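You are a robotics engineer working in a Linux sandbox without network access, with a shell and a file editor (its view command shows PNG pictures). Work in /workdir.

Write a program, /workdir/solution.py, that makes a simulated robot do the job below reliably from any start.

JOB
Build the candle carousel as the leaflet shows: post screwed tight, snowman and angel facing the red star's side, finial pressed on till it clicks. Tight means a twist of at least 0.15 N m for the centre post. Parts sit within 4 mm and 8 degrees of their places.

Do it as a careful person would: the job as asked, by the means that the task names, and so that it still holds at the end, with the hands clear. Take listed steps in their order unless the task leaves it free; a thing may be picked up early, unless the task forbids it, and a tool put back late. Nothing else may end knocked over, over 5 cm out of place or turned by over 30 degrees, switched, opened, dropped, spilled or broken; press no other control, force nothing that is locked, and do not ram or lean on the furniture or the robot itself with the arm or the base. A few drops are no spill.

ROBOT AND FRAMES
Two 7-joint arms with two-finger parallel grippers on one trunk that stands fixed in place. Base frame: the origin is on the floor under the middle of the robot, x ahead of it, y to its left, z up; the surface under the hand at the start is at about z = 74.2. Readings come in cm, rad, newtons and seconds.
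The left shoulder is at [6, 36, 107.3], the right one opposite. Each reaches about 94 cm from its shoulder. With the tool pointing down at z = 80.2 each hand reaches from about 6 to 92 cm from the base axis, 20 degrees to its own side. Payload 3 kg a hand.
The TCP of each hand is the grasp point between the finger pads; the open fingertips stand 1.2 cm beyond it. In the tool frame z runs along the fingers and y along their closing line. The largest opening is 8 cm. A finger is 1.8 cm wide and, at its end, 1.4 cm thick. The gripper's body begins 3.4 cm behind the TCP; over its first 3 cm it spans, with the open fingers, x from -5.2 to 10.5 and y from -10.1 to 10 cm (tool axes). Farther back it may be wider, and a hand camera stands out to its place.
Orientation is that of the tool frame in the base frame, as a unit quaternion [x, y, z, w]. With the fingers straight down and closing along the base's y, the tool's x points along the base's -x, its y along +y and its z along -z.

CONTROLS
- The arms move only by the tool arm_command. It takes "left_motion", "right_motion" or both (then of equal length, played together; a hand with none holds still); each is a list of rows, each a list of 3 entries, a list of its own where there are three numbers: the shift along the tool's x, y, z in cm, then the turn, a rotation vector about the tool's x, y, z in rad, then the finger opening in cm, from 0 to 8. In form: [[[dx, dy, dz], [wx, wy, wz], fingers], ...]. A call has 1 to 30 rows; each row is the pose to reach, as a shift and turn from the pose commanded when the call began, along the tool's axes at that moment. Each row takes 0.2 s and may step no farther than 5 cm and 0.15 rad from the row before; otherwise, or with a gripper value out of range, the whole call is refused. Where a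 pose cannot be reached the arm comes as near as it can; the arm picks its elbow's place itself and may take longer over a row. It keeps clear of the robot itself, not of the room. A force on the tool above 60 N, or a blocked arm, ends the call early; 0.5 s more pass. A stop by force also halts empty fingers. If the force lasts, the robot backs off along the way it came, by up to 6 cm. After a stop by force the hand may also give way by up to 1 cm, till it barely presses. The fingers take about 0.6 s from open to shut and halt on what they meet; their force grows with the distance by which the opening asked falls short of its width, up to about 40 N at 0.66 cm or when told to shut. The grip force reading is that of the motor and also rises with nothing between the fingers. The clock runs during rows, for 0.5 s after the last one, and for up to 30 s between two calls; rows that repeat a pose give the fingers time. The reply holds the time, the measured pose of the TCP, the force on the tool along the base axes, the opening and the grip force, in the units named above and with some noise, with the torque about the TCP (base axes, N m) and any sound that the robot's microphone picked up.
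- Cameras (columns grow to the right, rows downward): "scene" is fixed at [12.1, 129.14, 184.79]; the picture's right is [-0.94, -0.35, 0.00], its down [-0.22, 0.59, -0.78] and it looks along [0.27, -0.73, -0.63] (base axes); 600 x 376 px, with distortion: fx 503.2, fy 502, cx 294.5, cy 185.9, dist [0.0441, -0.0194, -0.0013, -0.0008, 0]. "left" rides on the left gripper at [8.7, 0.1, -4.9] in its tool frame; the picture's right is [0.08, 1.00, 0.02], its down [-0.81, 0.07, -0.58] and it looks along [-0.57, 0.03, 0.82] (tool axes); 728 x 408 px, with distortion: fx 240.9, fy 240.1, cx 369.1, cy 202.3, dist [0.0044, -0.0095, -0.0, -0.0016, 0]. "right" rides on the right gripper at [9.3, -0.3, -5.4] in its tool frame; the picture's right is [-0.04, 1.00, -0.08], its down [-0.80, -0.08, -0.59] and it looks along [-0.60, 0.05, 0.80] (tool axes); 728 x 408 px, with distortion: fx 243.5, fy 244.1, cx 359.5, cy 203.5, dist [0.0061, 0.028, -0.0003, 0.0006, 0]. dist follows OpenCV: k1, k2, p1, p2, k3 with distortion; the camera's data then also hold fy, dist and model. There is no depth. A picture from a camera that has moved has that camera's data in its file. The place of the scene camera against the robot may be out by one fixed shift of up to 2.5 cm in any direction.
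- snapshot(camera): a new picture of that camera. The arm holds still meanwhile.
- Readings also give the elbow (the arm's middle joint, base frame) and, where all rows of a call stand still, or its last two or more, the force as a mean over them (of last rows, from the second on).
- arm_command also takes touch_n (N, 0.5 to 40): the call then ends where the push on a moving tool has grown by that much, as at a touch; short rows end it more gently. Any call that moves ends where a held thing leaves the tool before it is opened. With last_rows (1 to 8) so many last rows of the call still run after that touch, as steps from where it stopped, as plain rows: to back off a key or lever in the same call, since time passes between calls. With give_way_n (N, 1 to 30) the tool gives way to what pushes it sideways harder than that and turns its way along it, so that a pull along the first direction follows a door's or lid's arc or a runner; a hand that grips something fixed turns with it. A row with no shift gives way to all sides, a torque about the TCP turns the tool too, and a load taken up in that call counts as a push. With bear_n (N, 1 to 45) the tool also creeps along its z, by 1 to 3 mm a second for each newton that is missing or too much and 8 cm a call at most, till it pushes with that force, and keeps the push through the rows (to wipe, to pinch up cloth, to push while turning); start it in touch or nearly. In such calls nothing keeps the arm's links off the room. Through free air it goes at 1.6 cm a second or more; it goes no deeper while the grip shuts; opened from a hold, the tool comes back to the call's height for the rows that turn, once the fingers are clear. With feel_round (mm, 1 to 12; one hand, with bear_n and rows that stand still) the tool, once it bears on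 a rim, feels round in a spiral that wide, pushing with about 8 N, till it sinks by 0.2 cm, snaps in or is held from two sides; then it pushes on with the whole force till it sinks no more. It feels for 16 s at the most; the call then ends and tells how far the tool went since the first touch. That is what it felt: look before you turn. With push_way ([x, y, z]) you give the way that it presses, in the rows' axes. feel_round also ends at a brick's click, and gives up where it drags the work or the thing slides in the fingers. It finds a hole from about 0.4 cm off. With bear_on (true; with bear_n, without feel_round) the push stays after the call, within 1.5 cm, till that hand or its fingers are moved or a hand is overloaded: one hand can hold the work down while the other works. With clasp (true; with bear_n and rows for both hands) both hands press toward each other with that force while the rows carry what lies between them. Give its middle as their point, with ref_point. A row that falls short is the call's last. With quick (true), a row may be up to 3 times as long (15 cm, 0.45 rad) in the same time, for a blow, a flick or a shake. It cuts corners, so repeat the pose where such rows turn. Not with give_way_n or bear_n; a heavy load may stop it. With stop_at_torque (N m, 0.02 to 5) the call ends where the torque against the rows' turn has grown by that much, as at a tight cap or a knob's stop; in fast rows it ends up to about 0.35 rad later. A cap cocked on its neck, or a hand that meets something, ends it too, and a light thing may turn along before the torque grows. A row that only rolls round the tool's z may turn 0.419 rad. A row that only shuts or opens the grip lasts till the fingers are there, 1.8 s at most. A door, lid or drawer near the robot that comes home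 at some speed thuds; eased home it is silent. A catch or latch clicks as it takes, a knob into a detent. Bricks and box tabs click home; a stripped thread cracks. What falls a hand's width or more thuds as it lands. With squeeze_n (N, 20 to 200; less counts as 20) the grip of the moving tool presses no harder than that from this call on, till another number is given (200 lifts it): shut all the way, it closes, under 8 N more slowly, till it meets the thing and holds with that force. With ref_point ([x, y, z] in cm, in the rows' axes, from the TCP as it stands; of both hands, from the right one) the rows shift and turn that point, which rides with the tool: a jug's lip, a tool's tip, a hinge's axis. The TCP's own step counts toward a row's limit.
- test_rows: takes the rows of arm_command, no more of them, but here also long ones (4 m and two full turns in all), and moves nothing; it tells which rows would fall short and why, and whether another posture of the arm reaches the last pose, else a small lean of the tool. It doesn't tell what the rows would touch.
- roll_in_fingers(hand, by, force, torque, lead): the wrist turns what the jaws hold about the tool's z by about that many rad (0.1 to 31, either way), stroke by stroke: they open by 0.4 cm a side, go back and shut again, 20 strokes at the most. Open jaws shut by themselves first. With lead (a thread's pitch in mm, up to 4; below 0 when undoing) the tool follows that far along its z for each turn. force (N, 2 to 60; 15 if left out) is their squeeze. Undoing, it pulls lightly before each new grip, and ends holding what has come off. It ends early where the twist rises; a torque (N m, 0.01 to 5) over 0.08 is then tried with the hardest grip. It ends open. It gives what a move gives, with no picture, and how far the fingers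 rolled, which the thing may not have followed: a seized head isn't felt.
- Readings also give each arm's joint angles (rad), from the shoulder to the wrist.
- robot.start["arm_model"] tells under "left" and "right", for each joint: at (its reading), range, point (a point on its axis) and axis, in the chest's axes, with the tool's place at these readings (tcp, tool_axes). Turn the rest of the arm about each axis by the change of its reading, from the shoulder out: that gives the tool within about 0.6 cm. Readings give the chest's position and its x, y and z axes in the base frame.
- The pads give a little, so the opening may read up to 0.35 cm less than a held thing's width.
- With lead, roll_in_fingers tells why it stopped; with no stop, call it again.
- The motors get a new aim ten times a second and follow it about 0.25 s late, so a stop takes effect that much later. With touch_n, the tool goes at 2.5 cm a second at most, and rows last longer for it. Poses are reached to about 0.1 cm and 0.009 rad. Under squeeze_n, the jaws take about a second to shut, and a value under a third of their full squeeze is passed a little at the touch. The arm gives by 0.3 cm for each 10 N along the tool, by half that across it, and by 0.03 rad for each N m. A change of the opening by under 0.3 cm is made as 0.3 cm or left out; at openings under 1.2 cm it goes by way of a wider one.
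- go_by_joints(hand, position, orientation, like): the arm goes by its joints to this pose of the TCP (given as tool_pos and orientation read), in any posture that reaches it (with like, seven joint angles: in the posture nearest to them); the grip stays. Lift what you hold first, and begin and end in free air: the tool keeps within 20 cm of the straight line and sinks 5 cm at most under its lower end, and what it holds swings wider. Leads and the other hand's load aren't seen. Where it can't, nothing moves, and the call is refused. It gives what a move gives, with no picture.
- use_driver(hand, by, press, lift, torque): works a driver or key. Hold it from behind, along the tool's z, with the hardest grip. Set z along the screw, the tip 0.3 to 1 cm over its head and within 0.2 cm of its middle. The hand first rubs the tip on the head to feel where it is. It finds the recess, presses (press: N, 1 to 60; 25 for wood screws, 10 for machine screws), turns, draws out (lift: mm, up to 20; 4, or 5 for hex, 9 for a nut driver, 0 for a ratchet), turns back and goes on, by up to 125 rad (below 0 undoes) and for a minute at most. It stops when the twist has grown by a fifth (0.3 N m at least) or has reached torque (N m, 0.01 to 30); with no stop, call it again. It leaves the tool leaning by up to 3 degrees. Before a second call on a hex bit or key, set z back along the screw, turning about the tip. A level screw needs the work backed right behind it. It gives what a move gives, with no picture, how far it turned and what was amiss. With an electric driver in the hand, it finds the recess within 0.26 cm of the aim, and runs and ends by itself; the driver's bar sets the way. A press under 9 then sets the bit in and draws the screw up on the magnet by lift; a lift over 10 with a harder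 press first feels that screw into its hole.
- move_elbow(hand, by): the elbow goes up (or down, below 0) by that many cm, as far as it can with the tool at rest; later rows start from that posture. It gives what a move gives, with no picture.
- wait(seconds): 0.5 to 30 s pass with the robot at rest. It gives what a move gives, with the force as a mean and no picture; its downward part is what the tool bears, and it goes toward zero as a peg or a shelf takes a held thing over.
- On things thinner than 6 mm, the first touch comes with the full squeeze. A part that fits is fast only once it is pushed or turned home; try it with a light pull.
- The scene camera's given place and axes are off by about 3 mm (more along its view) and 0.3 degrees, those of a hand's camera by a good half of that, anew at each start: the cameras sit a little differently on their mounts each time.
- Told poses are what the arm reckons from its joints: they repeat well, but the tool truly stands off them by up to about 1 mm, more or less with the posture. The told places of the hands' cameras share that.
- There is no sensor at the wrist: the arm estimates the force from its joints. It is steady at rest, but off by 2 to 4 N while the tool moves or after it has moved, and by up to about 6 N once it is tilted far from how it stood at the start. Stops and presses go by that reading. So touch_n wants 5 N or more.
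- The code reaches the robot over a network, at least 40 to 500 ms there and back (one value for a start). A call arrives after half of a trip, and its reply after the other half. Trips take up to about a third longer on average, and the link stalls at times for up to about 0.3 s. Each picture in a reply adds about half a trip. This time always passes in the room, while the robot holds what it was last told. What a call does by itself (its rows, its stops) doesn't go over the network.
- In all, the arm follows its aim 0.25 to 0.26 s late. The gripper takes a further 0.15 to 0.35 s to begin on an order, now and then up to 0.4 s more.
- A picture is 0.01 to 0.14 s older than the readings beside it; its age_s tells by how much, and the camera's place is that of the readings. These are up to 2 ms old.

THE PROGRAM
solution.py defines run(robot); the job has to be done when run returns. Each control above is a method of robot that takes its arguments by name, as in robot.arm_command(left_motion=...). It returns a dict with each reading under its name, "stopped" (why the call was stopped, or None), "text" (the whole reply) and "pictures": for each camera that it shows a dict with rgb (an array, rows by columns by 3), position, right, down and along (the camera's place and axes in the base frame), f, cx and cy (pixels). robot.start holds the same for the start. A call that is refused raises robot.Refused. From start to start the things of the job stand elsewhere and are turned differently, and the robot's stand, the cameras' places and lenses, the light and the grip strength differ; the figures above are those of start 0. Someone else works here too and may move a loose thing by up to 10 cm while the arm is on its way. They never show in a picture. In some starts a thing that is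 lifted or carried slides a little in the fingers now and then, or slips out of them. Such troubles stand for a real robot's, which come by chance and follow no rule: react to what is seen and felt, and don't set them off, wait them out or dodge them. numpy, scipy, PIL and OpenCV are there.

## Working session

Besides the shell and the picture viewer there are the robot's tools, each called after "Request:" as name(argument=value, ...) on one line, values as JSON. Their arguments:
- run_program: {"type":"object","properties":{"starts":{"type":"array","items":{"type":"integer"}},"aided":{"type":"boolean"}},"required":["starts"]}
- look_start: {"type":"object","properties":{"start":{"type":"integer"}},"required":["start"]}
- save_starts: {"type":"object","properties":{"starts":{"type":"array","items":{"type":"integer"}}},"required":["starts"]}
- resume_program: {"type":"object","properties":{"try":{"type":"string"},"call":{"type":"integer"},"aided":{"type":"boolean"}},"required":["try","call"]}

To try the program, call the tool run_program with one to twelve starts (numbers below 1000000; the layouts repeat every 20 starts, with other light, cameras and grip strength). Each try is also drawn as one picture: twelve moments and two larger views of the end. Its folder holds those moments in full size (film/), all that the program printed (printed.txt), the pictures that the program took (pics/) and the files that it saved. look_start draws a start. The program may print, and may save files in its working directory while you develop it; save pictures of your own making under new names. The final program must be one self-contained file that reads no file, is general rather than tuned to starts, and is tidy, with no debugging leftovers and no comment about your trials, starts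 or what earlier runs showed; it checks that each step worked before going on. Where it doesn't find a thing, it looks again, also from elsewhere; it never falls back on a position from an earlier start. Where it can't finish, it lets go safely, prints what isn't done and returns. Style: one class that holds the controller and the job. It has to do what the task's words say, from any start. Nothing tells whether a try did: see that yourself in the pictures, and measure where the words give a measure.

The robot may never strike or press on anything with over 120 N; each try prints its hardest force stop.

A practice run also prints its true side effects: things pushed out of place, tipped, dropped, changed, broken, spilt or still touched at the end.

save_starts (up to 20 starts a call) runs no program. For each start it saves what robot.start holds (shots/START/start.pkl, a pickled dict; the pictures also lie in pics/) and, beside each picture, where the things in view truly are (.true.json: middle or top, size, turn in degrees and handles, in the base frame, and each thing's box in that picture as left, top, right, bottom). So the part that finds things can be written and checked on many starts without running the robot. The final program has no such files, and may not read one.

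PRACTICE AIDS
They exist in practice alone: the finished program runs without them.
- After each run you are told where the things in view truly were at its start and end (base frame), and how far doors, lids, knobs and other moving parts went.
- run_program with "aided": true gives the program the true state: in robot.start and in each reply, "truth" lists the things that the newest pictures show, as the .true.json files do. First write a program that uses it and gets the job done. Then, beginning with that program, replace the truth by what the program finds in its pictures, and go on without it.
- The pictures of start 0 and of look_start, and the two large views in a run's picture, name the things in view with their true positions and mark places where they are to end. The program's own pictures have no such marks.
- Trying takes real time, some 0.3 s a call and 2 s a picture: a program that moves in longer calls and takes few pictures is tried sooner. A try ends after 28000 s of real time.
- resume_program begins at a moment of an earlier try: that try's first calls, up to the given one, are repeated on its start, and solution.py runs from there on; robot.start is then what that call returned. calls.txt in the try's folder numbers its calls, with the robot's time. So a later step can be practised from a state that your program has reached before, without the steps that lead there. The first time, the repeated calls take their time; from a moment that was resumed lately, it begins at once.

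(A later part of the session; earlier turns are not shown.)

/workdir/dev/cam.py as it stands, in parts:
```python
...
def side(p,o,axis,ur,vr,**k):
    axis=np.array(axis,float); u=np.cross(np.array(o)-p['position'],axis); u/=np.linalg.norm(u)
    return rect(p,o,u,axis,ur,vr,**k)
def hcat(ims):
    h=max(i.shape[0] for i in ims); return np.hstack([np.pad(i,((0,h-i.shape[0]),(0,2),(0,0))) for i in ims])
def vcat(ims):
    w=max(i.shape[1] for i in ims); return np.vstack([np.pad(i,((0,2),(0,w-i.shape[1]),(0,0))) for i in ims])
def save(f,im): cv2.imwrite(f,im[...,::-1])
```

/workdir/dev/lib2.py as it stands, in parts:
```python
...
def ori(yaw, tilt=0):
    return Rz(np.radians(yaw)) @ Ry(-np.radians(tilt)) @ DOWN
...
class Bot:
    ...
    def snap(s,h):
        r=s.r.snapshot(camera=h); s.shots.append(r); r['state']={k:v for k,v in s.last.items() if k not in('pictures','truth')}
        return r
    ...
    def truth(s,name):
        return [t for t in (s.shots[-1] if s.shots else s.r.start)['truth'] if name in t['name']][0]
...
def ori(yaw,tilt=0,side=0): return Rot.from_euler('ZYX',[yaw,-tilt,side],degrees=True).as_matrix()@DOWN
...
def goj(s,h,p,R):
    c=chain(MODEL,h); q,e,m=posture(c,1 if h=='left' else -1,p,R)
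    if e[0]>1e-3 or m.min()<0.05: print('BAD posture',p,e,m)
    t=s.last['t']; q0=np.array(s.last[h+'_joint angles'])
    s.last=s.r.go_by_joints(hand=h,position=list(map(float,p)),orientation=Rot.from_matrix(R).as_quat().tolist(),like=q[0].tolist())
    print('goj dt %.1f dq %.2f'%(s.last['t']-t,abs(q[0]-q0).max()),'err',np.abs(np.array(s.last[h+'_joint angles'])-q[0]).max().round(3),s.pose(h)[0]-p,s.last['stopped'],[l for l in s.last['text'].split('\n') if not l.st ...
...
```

Request:
resume_program(try="runs/008_start15", call=90, aided=true)

```text
start 15: the program ran to its end; ended at 546 s after 124 calls; force stops 0; side effects: none; picture: runs/010_start15/film.png
truly, at the start (base frame, cm): carousel base middle [70.6, 15.1, 75.8], turned -95.0 degrees; fan wheel middle [69.3, 42.0, 76.2], turned 132.0 degrees; wooden tree middle [75.3, -1.3, 78.3], turned -33.0 degrees; wooden snowman middle [60.1, -7.1, 78.1], turned 92.0 degrees; wooden angel middle [69.6, -3.8, 77.9], turned 145.0 degrees; thin candle middle [64.6, -14.0, 78.3], turned 16.0 degrees; thin candle middle [69.9, -9.3, 78.3], turned 96.0 degrees; thin candle middle [74.9, -12.1, 78.3], turned 149.0 degrees; thin candle middle [80.7, -7.7, 78.3], turned 94.0 degrees; centre post middle [57.4, 31.5, 84.5], turned 57.0 degrees; brass finial middle [55.2, 37.5, 75.8], turned -110.0 degrees; candle board middle [71.3, -7.5, 74.9], turned -69.0 degrees; fan board middle [67.1, 37.8, 75.3], turned -87.0 degrees
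truly, at the end (base frame, cm): carousel base middle [45.6, 8.7, 75.8], turned 154.0 degrees; fan wheel middle [69.3, 42.0, 76.2], turned 132.0 degrees; wooden tree middle [48.2, -22.0, 77.4], turned -33.0 degrees; wooden snowman middle [39.9, -35.1, 77.2], turned 92.0 degrees; wooden angel middle [52.0, -36.9, 77.0], turned 178.0 degrees; thin candle middle [64.6, -14.0, 78.3], turned 16.0 degrees; thin candle middle [69.9, -9.3, 78.3], turned 96.0 degrees; centre post middle [45.6, 8.7, 86.5], turned 111.0 degrees; brass finial middle [55.6, 37.4, 75.8], turned -40.0 degrees; fan board middle [67.1, 37.8, 75.3], turned -87.0 degrees
p 408.1 [69.63, -3.76, 80.65] [-1.1, 1.8, 2.4] [-0.38, -0.05, 0.28] 1.98 18.4 [] []
      wooden angel [69.8, -3.6, 78.0] 179.0 4 [74.6, 81.4]
lift 410.4 [69.56, -3.82, 91.01] [0.1, 2.0, -3.3] [-0.23, -0.01, 0.17] 1.98 18.3 [] []
      wooden angel [69.8, -3.6, 88.4] 179.0 5 [85.0, 91.8]
goj dt 2.5 dq 1.15 err 0.005 [-0.03 -0.05  0.02] None []
goj dt 3.7 dq 1.64 err 0.053 [ 0.02 -0.04 -0.01] None []
goj dt 1.0 dq 0.03 err 0.035 [-0.04 -0.01 -0.01] None []
goj dt 5.5 dq 2.64 err 0.01 [-0.01  0.    0.01] None []
set 430.2 [48.11, -21.99, 79.75] [-0.1, 2.8, 1.7] [-0.21, 0.06, 0.18] 1.98 17.7 [] []
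      wooden angel [48.3, -21.8, 77.1] 178.0 5 [73.7, 80.5]
BAD posture [ 47.54 -19.72  88.68] [0.] [[ 1.95  1.56  2.49  0.63  2.22  1.51 -0.35]]
goj dt 3.6 dq 2.11 err 1.027 [ 0.04 -0.03 -0.03] None []
SHORT [ 49.21 -23.99  82.68] [ 48.02 -24.07  82.52]
SHORT [ 50.3  -22.35  82.68] [ 47.88 -23.85  82.35]
SHORT [ 49.87 -20.62  82.68] [ 47.75 -23.65  82.25]
SHORT [ 47.75 -23.65  90.25] [ 47.7  -23.6   83.13]
goj dt 4.8 dq 2.86 err 0.13 [0.01 0.   0.03] None []
{'name': 'wooden angel', 'centre': [48.0, -22.0, 77.0], 'size': [3.9, 2.8, 6.4], 'yaw': 173.0, 'tilt': 0, 'foot_top_z': [73.8, 80.2]}
goj dt 3.3 dq 1.48 err 0.037 [-0.01  0.02 -0.01] None []
grip 479.3 [75.26, -1.28, 79.41] [0.0, 2.7, -0.6] [-0.35, 0.05, 0.1] 2.57 18.3 [] []
      wooden tree [75.3, -1.2, 78.3] -33.0 0 [74.7, 81.9]
lift 481.8 [75.29, -1.27, 91.92] [-0.6, 3.3, -3.2] [-0.41, -0.04, 0.04] 2.57 18.4 [] []
      wooden tree [75.3, -1.3, 90.8] -33.0 0 [87.2, 94.5]
goj dt 2.8 dq 1.19 err 0.005 [ 0.02 -0.02  0.01] None []
goj dt 3.7 dq 1.64 err 0.032 [ 0.04 -0.01  0.02] None []
goj dt 0.9 dq 0.03 err 0.031 [-0.06 -0.03  0.01] None []
goj dt 5.4 dq 2.64 err 0.034 [-0.02  0.    0.01] None []
set 502.0 [47.99, -22.01, 78.57] [-1.1, 3.2, -0.3] [-0.39, -0.16, 0.17] 2.57 18.6 [] []
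      wooden tree [48.0, -22.0, 77.5] -33.0 1 [73.9, 81.1]
goj dt 4.6 dq 2.77 err 0.072 [0.03 0.01 0.01] None []
goj dt 4.6 dq 2.72 err 0.107 [0.   0.05 0.  ] None []
{'name': 'wooden tree', 'centre': [48.2, -22.0, 77.4], 'size': [3.3, 3.3, 7.2], 'yaw': -33.0, 'tilt': 0, 'foot_top_z': [73.8, 81.0]}
goj dt 1.8 dq 0.63 err 0.068 [0.04 0.05 0.01] None []
goj dt 2.3 dq 0.92 err 0.007 [-0.06  0.03  0.06] None []
goj dt 3.6 dq 1.68 err 0.007 [ 0.01  0.01 -0.02] None []
goj dt 3.1 dq 1.60 err 0.07 [ 0.02 -0.04  0.03] None []
goj dt 2.4 dq 0.92 err 0.008 [ 0.01  0.01 -0.06] None []
goj dt 3.1 dq 1.60 err 0.028 [-0.01 -0.02  0.03] None []
```

```bash
cd /workdir/dev; grep -E "left_tool_pos|reach|left_contact|left_joint" ../runs/010_start15/printed.txt | head; grep name ../runs/010_start15/printed.txt; python3 - <<'E'
from cam import *
S=pickle.load(open('../runs/010_start15/shots.pkl','rb'))
P=[list(s['pictures'].values())[0] for s in S]; print(len(P))
rows=[]
for i0,c in ((2,[47.95,-22.0,73.8]),(11,[48,-22,73.8])):
    rows.append(hcat([side(P[i],c,[0,0,1],(-2.2,2.2),(-.8,7.5),ppc=62,grid=.5) for i in range(i0,i0+7)]))
    print([round(np.degrees(np.arctan2(*(P[i]['position']-c)[1::-1]))) for i in range(i0,i0+7)])
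save('/tmp/a.png',vcat(rows))
f=lambda i:P[i]['rgb'][::-1,::-1][0:330,170:560]
ims=[f(i) for i in (0,1,9,10,18,19,20,21,23,24,25)]
save('/tmp/b.png',vcat([hcat(ims[i:i+4]) for i in (0,4,8)]))
E
```

```text
left_tool_pos: [45.67, 8.8, 87.65]
left_contact_force: [0.3, -0.7, 1.9]
left_joint angles: [0.016, 0.508, 0.176, 2.236, 1.234, 1.442, -2.724]
left_tool_pos: [48.98, 15.87, 88.28]
left_contact_force: [2.0, -1.3, 1.5]
left_joint angles: [-0.072, 0.541, 0.106, 2.136, 1.082, 1.56, -2.69]
{'name': 'wooden snowman', 'centre': [47.9, -22.1, 77.2], 'size': [3.2, 3.2, 6.8], 'yaw': 92.0, 'tilt': 0, 'foot_top_z': [73.8, 80.6]}
{'name': 'wooden angel', 'centre': [48.0, -22.0, 77.0], 'size': [3.9, 2.8, 6.4], 'yaw': 173.0, 'tilt': 0, 'foot_top_z': [73.8, 80.2]}
{'name': 'wooden tree', 'centre': [48.2, -22.0, 77.4], 'size': [3.3, 3.3, 7.2], 'yaw': -33.0, 'tilt': 0, 'foot_top_z': [73.8, 81.0]}
26
[99, 149, -162, -111, -90, -88, -84]
[99, 149, -161, -111, -90, -88, -85]
```

View /tmp/a.png

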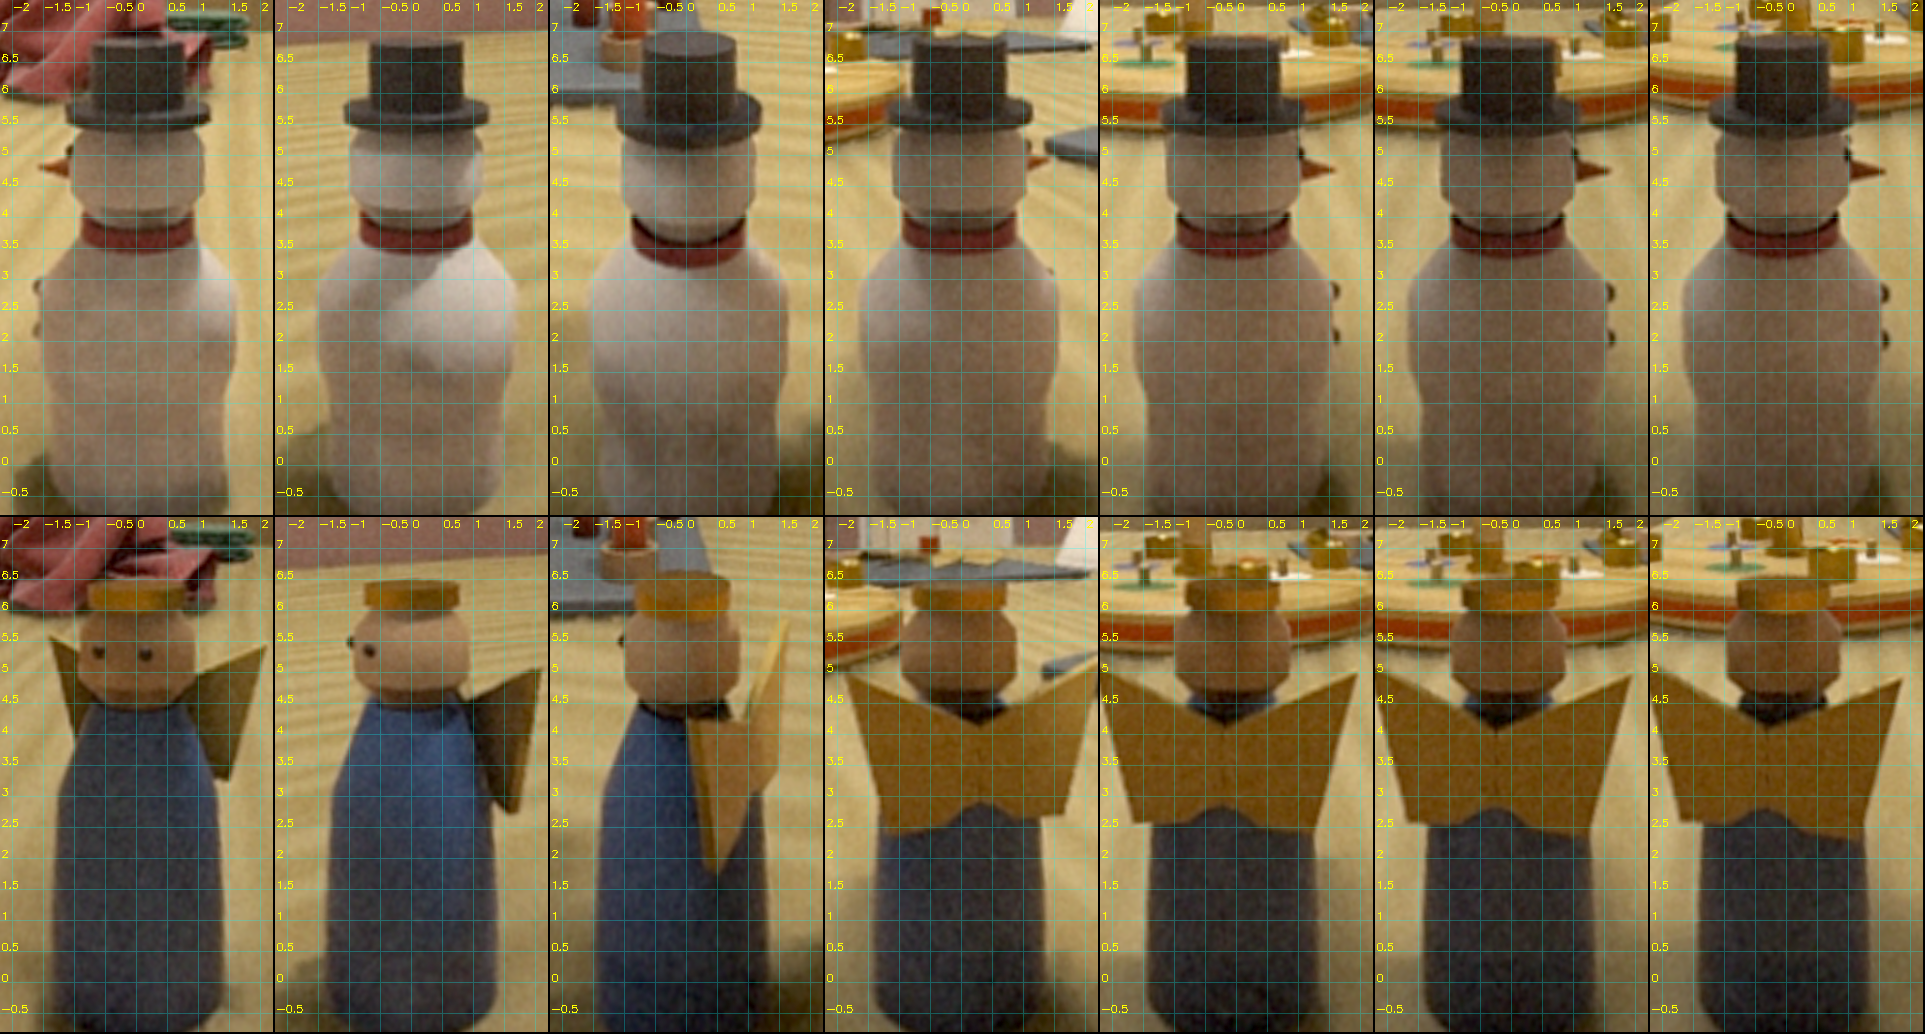

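View /tmp/b.png

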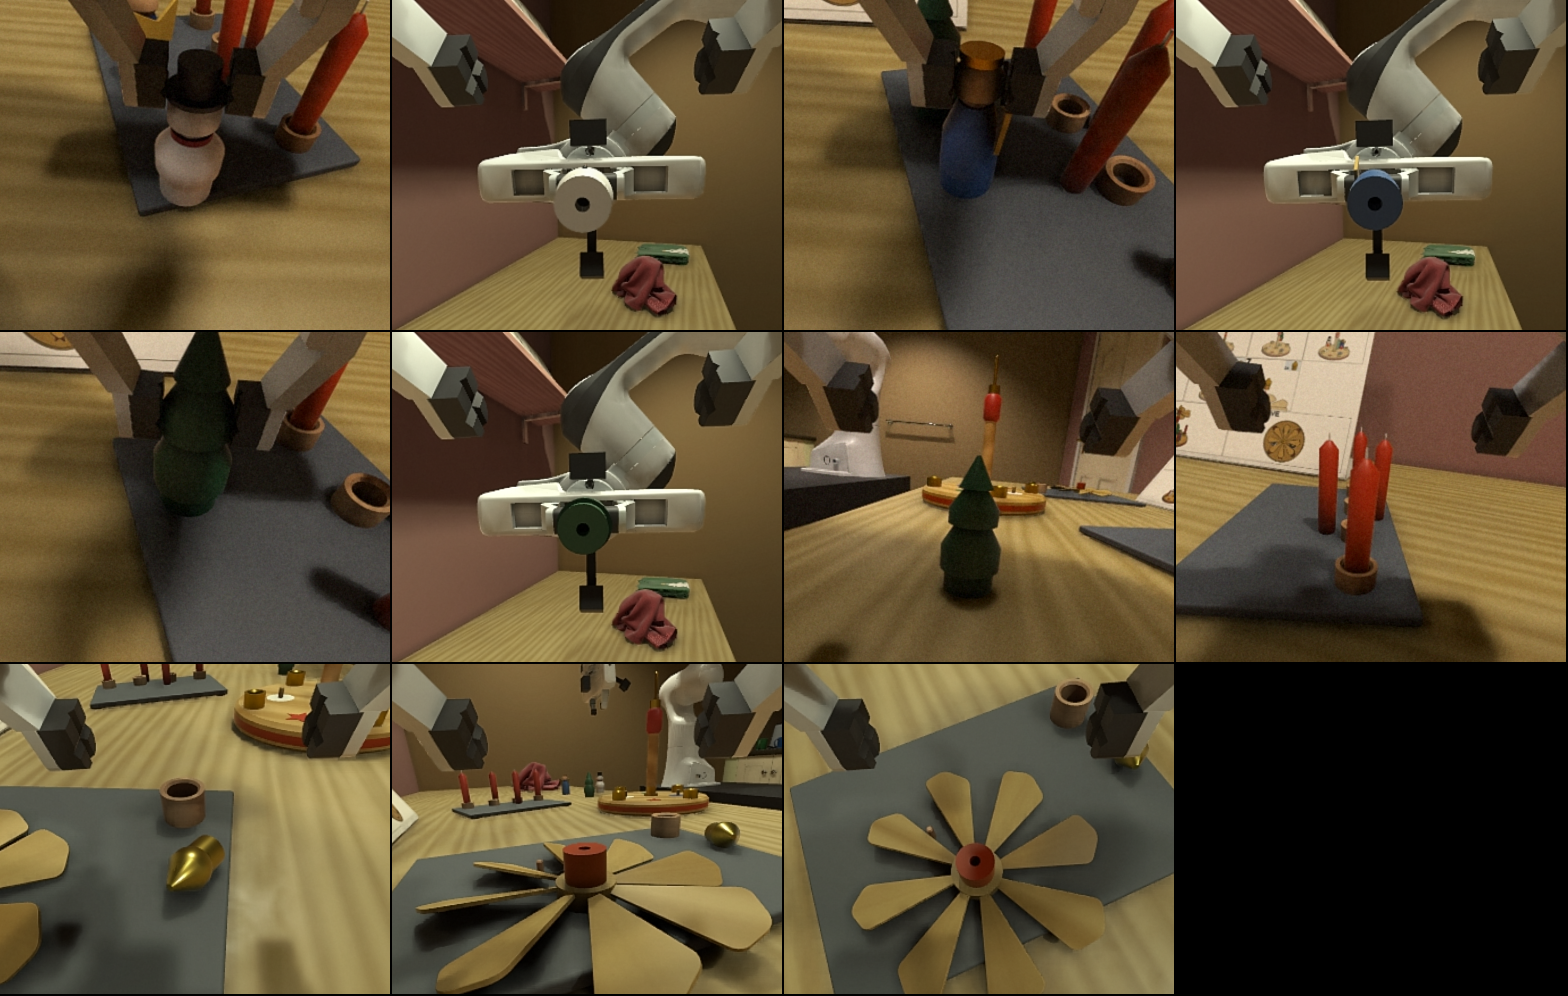

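```bash
cd /workdir/dev; python3 - <<'E'
from cam import *
S=pickle.load(open('../runs/010_start15/shots.pkl','rb'))
P=[list(s['pictures'].values())[0] for s in S]
print([t for t in S[23]['truth'] if 'finial' in t['name']])
a=np.radians(-40+90); t=np.radians(85); ax=np.array([np.cos(a)*np.sin(t),np.sin(a)*np.sin(t),np.cos(t)])
ims=[side(P[20],[48.2,-22,73.8],[0,0,1],(-2.2,2.2),(-.8,7.5),ppc=70,grid=.5), side(P[21],[64.6,-14,74.7],[0,0,1],(-1.6,1.6),(-.8,7.5),ppc=70,grid=.5),
 vcat([side(P[23],np.array([55.6,37.4,75.8])-ax*1.76,ax,(-2,2),(-.5,3.8),ppc=70,grid=.5), side(P[24],[69.3,42,74.7],[0,0,1],(-2,2),(-.5,3.5),ppc=70,grid=.5)])]
S4=pickle.load(open('../runs/004_start15/shots.pkl','rb')); p=S4[3]['pictures']['left']
y=np.radians(-56); u=np.array([np.cos(y),np.sin(y),0]); v=np.array([-u[1],u[0],0]); o=np.array([45.9,8,73.8]); s=1.035
f=lambda a,b:side(p,o+s*(a*u+b*v),[0,0,1],(-1.8,1.8),(1.2,5.2),ppc=70,grid=.5)
ims+=[vcat([f(0,0),f(4.9,-1.05)]),vcat([f(-4.9,-1.05),f(5.8,5.8)]),vcat([f(0,5.2),f(5.8,-5.8)])]
save('/tmp/a.png',hcat(ims))
E
```

```text
[{'name': 'brass finial', 'centre': [55.6, 37.4, 75.8], 'size': [2.2, 2.2, 3.5], 'yaw': -40.0, 'tilt': 82, 'foot_top_z': [74.2, 77.4]}]
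```

View /tmp/a.png

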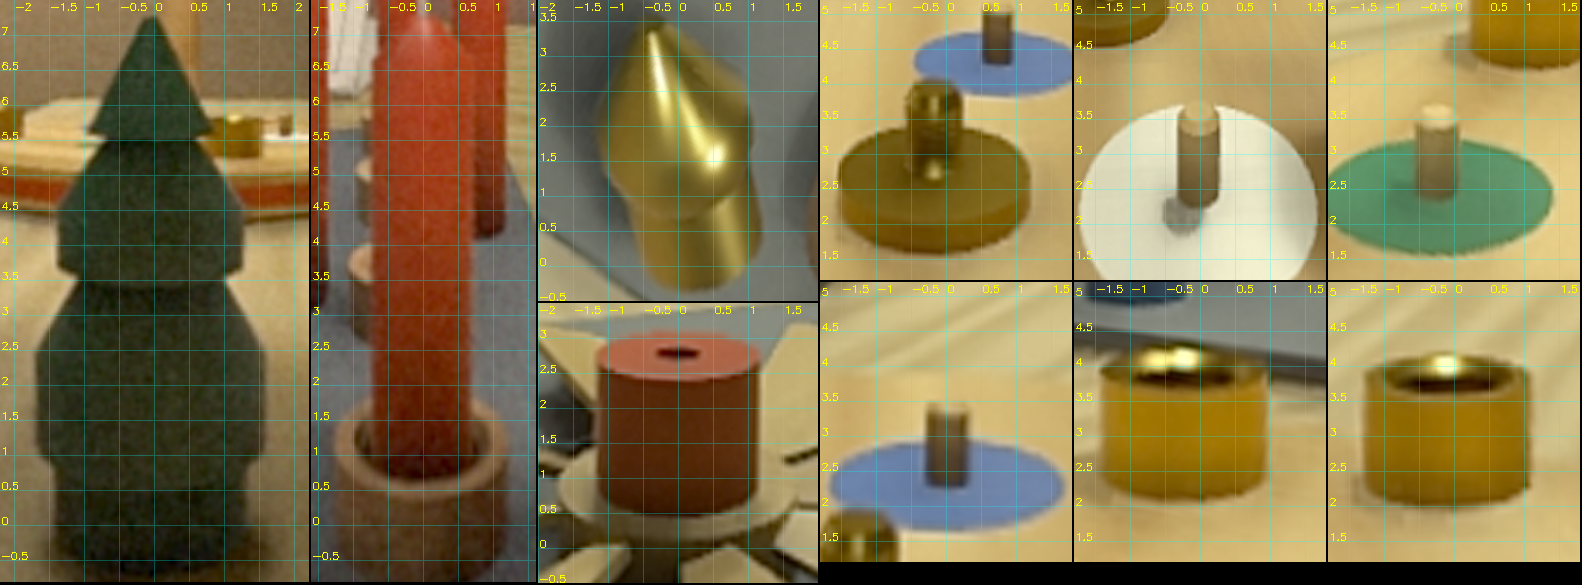

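```bash
cd /workdir; cat dev/lib2.py > solution.py; cat >> solution.py <<'E'
def run(robot):
    b=Bot(robot)
    base=np.array(b.truth('base')['centre'])
    for h,sg in (('right',-1),('left',1)):
        b.goj(h,[45,sg*45,106],ori(0))
    for h,sg in (('right',-1),('left',1)):
        for yaw,dx,dy,back in ((90,-3,22,4),(0,-3,22,10),(-90,-3,22,6),(-170,0,20,5),(-140,-14,12,0)):
            a=np.radians(sg*yaw); p=np.array([base[0]+dx-back*np.cos(a),base[1]+sg*dy-back*np.sin(a),101.5])
            sh=np.array([6,sg*36,101.5]); d=np.linalg.norm(p-sh); p=sh+(p-sh)*np.clip(d,38,74)/d
            if yaw==90: yaw=70
            b.goj(h,p,ori(sg*yaw)); b.snap(h)
        if sg<0: b.goj(h,[45,sg*45,106],ori(90))
    b.save()
E
sed -i "s/^    print('goj dt.*$//" solution.py
```

```text
(no output)
```

Request:
run_program(starts=[20,22,25,28,33,37], aided=true)

```text
start 20: the program ran to its end; ended at 39 s after 23 calls; force stops 0; side effects: none; picture: runs/011_start20/film.png
truly, at the start (base frame, cm): carousel base middle [65.9, 4.7, 76.1], turned -100.0 degrees; fan wheel middle [69.9, 33.9, 76.5], turned -68.0 degrees; wooden tree middle [68.4, -14.1, 78.5], turned -25.0 degrees; wooden snowman middle [61.7, -16.5, 78.3], turned 113.0 degrees; wooden angel middle [61.3, -31.3, 75.4], turned -11.0 degrees; thin candle middle [51.9, -19.8, 78.5], turned 57.0 degrees; thin candle middle [59.2, -19.9, 78.5], turned 46.0 degrees; thin candle middle [66.0, -19.3, 78.5], turned -147.0 degrees; thin candle middle [69.6, -18.9, 78.5], turned 108.0 degrees; centre post middle [56.2, 29.8, 84.3], turned 106.0 degrees; brass finial middle [56.0, 38.8, 76.1], turned 26.0 degrees; fan board middle [66.0, 34.3, 75.6], turned -95.0 degrees; candle board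 middle [62.3, -16.8, 75.3], turned -96.0 degrees
truly, at the end (base frame, cm): carousel base middle [65.9, 4.7, 76.1], turned -100.0 degrees; fan wheel middle [69.9, 33.9, 76.5], turned -68.0 degrees; wooden tree middle [68.4, -14.1, 78.5], turned -25.0 degrees; wooden snowman middle [61.7, -16.5, 78.3], turned 113.0 degrees; wooden angel middle [61.3, -31.3, 75.4], turned -11.0 degrees; thin candle middle [51.9, -19.8, 78.5], turned 57.0 degrees; thin candle middle [59.2, -19.9, 78.5], turned 46.0 degrees; thin candle middle [66.0, -19.3, 78.5], turned -147.0 degrees; thin candle middle [69.6, -18.9, 78.5], turned 108.0 degrees; centre post middle [56.2, 29.8, 84.3], turned 106.0 degrees; brass finial middle [56.0, 38.8, 76.1], turned 26.0 degrees; fan board middle [66.0, 34.3, 75.6], turned -95.0 degrees; candle board middle [62.3, -16.8, 75.3], turned -96.0 degrees; carousel leaflet middle [91.6, 4.4, 88.1], turned -95.0 degrees

start 22: the program ran to its end; ended at 33 s after 23 calls; force stops 0; side effects: none; picture: runs/011_start22/film.png
truly, at the start (base frame, cm): carousel base middle [65.3, 3.5, 75.1], turned -103.0 degrees; fan wheel middle [66.6, 31.5, 75.5], turned 18.0 degrees; wooden tree middle [73.6, -15.7, 77.4], turned -134.0 degrees; wooden snowman middle [60.4, -17.9, 77.2], turned 51.0 degrees; wooden angel middle [67.8, -7.3, 75.5], turned 2.0 degrees; thin candle middle [57.1, -20.4, 77.4], turned 28.0 degrees; thin candle middle [62.7, -23.4, 77.4], turned -38.0 degrees; thin candle middle [69.8, -19.9, 77.4], turned 80.0 degrees; thin candle middle [75.4, -19.3, 77.4], turned -110.0 degrees; centre post middle [51.4, 23.3, 83.1], turned -7.0 degrees; brass finial middle [46.2, 30.3, 74.3], turned 129.0 degrees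; fan board middle [62.7, 29.5, 74.7], turned -90.0 degrees; candle board middle [66.3, -18.2, 74.3], turned -89.0 degrees
truly, at the end (base frame, cm): carousel base middle [65.3, 3.5, 75.1], turned -103.0 degrees; fan wheel middle [66.6, 31.5, 75.5], turned 18.0 degrees; wooden tree middle [73.6, -15.7, 77.4], turned -134.0 degrees; wooden snowman middle [60.4, -17.9, 77.2], turned 51.0 degrees; wooden angel middle [67.8, -7.3, 75.5], turned 2.0 degrees; thin candle middle [57.1, -20.4, 77.4], turned 28.0 degrees; thin candle middle [62.7, -23.4, 77.4], turned -38.0 degrees; thin candle middle [69.8, -19.9, 77.4], turned 80.0 degrees; thin candle middle [75.4, -19.3, 77.4], turned -110.0 degrees; centre post middle [51.4, 23.3, 83.1], turned -7.0 degrees; brass finial middle [46.2, 30.3, 74.3], turned 129.0 degrees; fan board middle [62.7, 29.5, 74.7], turned -90.0 degrees; carousel leaflet middle [89.2, 4.3, 87.0], turned -89.0 degrees

start 25: the program ran to its end; ended at 41 s after 23 calls; force stops 0; side effects: none; picture: runs/011_start25/film.png
truly, at the start (base frame, cm): carousel base middle [70.7, -2.0, 75.3], turned -93.0 degrees; fan wheel middle [74.0, 25.4, 75.7], turned -16.0 degrees; wooden tree middle [53.1, -15.0, 77.8], turned 47.0 degrees; wooden snowman middle [80.3, -15.6, 75.9], turned 88.0 degrees; wooden angel middle [65.6, -17.0, 77.4], turned -7.0 degrees; thin candle middle [54.5, -22.8, 77.8], turned -54.0 degrees; thin candle middle [61.1, -25.4, 77.8], turned 18.0 degrees; thin candle middle [64.6, -27.5, 77.8], turned 21.0 degrees; thin candle middle [73.7, -24.0, 77.8], turned 98.0 degrees; centre post middle [59.0, 23.3, 84.0], turned -149.0 degrees; brass finial middle [58.3, 28.9, 75.3], turned 81.0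 degrees; fan board middle [70.1, 26.3, 74.8], turned -104.0 degrees; candle board middle [64.0, -21.9, 74.4], turned -91.0 degrees; carousel leaflet middle [94.9, 0.6, 86.0], turned -102.0 degrees
truly, at the end (base frame, cm): carousel base middle [70.7, -2.0, 75.3], turned -93.0 degrees; fan wheel middle [74.0, 25.4, 75.7], turned -16.0 degrees; wooden tree middle [53.1, -15.0, 77.8], turned 47.0 degrees; wooden snowman middle [80.3, -15.6, 75.9], turned 88.0 degrees; wooden angel middle [65.6, -17.0, 77.4], turned -7.0 degrees; thin candle middle [54.5, -22.8, 77.8], turned -54.0 degrees; thin candle middle [61.1, -25.4, 77.8], turned 18.0 degrees; thin candle middle [64.6, -27.5, 77.8], turned 21.0 degrees; thin candle middle [73.7, -24.0, 77.8], turned 98.0 degrees; centre post middle [59.0, 23.3, 84.0], turned -149.0 degrees; brass finial middle [58.3, 28.9, 75.3], turned 81.0 degrees; fan board middle [70.1, 26.3, 74.8], turned -104.0 degrees; candle board middle [64.0, -21.9, 74.4], turned -91.0 degrees; carousel leaflet middle [94.9, 0.6, 86.0], turned -102.0 degrees

start 28: the program ran to its end; ended at 36 s after 23 calls; force stops 0; side effects: none; picture: runs/011_start28/film.png
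truly, at the start (base frame, cm): carousel base middle [58.7, 18.9, 76.0], turned 177.0 degrees; fan wheel middle [65.8, 44.6, 76.4], turned -159.0 degrees; wooden tree middle [55.1, 2.8, 77.6], turned -79.0 degrees; wooden snowman middle [67.2, -0.6, 78.3], turned -144.0 degrees; wooden angel middle [64.6, -9.0, 78.1], turned -161.0 degrees; thin candle middle [63.3, -6.3, 78.5], turned -110.0 degrees; thin candle middle [67.1, -6.3, 78.5], turned -56.0 degrees; thin candle middle [72.5, -4.8, 78.5], turned -135.0 degrees; thin candle middle [76.3, -4.9, 78.5], turned -147.0 degrees; centre post middle [52.5, 38.0, 84.5], turned 14.0 degrees; brass finial middle [54.0, 54.8, 75.1], turned 38.0 degrees; candle board middle [68.8, -2.2, 75.1], turned -74.0 degrees; fan board middle [61.8, 44.3, 75.5], turned -85.0 degrees
truly, at the end (base frame, cm): carousel base middle [58.7, 18.9, 76.0], turned 177.0 degrees; fan wheel middle [65.8, 44.6, 76.4], turned -159.0 degrees; wooden tree middle [55.1, 2.8, 77.6], turned -79.0 degrees; wooden snowman middle [67.2, -0.6, 78.3], turned -144.0 degrees; wooden angel middle [64.6, -9.0, 78.1], turned -161.0 degrees; thin candle middle [63.3, -6.3, 78.5], turned -110.0 degrees; thin candle middle [67.1, -6.3, 78.5], turned -56.0 degrees; thin candle middle [72.5, -4.8, 78.5], turned -135.0 degrees; thin candle middle [76.3, -4.9, 78.5], turned -147.0 degrees; centre post middle [52.5, 38.0, 84.5], turned 14.0 degrees; brass finial middle [54.0, 54.8, 75.1], turned 38.0 degrees; fan board middle [61.8, 44.3, 75.5], turned -85.0 degrees

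start 33: the program ran to its end; ended at 32 s after 23 calls; force stops 0; side effects: none; picture: runs/011_start33/film.png
truly, at the start (base frame, cm): carousel base middle [65.2, 9.9, 77.0], turned -65.0 degrees; fan wheel middle [66.7, 33.2, 77.4], turned 178.0 degrees; wooden tree middle [70.8, -21.8, 78.7], turned 178.0 degrees; wooden snowman middle [60.5, -12.6, 79.4], turned -129.0 degrees; wooden angel middle [69.0, -9.1, 79.2], turned -98.0 degrees; thin candle middle [62.4, -16.8, 79.7], turned 125.0 degrees; thin candle middle [67.5, -15.5, 79.7], turned 43.0 degrees; thin candle middle [74.0, -12.4, 79.7], turned -144.0 degrees; thin candle middle [82.1, -10.4, 79.7], turned -96.0 degrees; centre post middle [52.6, 26.0, 86.1], turned 149.0 degrees; brass finial middle [52.6, 32.3, 77.0], turned 79.0 degrees; fan board middle [64.2, 32.9, 76.5], turned -98.0 degrees; candle board middle [71.2, -11.9, 76.1], turned -69.0 degrees
truly, at the end (base frame, cm): carousel base middle [65.2, 9.9, 77.0], turned -65.0 degrees; fan wheel middle [66.7, 33.2, 77.4], turned 178.0 degrees; wooden tree middle [70.8, -21.8, 78.7], turned 178.0 degrees; wooden snowman middle [60.5, -12.6, 79.4], turned -129.0 degrees; wooden angel middle [69.0, -9.1, 79.2], turned -98.0 degrees; thin candle middle [62.4, -16.8, 79.7], turned 125.0 degrees; thin candle middle [67.5, -15.5, 79.7], turned 43.0 degrees; thin candle middle [74.0, -12.4, 79.7], turned -144.0 degrees; thin candle middle [82.1, -10.4, 79.7], turned -96.0 degrees; centre post middle [52.6, 26.0, 86.1], turned 149.0 degrees; brass finial middle [52.6, 32.3, 77.0], turned 79.0 degrees; fan board middle [64.2, 32.9, 76.5], turned -98.0 degrees

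start 37: the program ran to its end; ended at 40 s after 23 calls; force stops 0; side effects: none; picture: runs/011_start37/film.png
truly, at the start (base frame, cm): carousel base middle [66.1, 7.4, 76.3], turned -90.0 degrees; fan wheel middle [64.2, 32.7, 76.6], turned 40.0 degrees; wooden tree middle [64.5, -27.3, 75.8], turned 156.0 degrees; wooden snowman middle [74.3, -11.2, 78.5], turned 20.0 degrees; wooden angel middle [52.0, -10.0, 77.4], turned -61.0 degrees; thin candle middle [56.0, -19.3, 78.7], turned -110.0 degrees; thin candle middle [62.9, -18.0, 78.7], turned 78.0 degrees; thin candle middle [67.1, -20.2, 78.7], turned 42.0 degrees; thin candle middle [72.7, -20.1, 78.7], turned -134.0 degrees; centre post middle [54.7, 26.0, 84.4], turned -46.0 degrees; brass finial middle [48.4, 29.6, 75.5], turned -151.0 degrees; fan board middle [61.8, 34.1, 75.8], turned -70.0 degrees; carousel leaflet middle [89.1, 6.6, 88.5], turned -87.0 degrees; candle board middle [65.7, -14.7, 75.5], turned -92.0 degrees
truly, at the end (base frame, cm): carousel base middle [66.1, 7.4, 76.3], turned -90.0 degrees; fan wheel middle [64.2, 32.7, 76.6], turned 40.0 degrees; wooden tree middle [64.5, -27.3, 75.8], turned 156.0 degrees; wooden snowman middle [74.3, -11.2, 78.5], turned 20.0 degrees; wooden angel middle [52.0, -10.0, 77.4], turned -61.0 degrees; thin candle middle [56.0, -19.3, 78.7], turned -110.0 degrees; thin candle middle [62.9, -18.0, 78.7], turned 78.0 degrees; thin candle middle [67.1, -20.2, 78.7], turned 42.0 degrees; thin candle middle [72.7, -20.1, 78.7], turned -134.0 degrees; centre post middle [54.7, 26.0, 84.4], turned -46.0 degrees; brass finial middle [48.4, 29.6, 75.5], turned -151.0 degrees; fan board middle [61.8, 34.1, 75.8], turned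 -70.0 degrees; carousel leaflet middle [89.1, 6.6, 88.5], turned -87.0 degrees
```

```bash
ls /workdir/runs
```

```text
002_start0
003_start15
004_start15
005_start15
007_start15
008_start15
009_start15
010_start15
011_start20
011_start22
011_start25
011_start28
011_start33
011_start37
```

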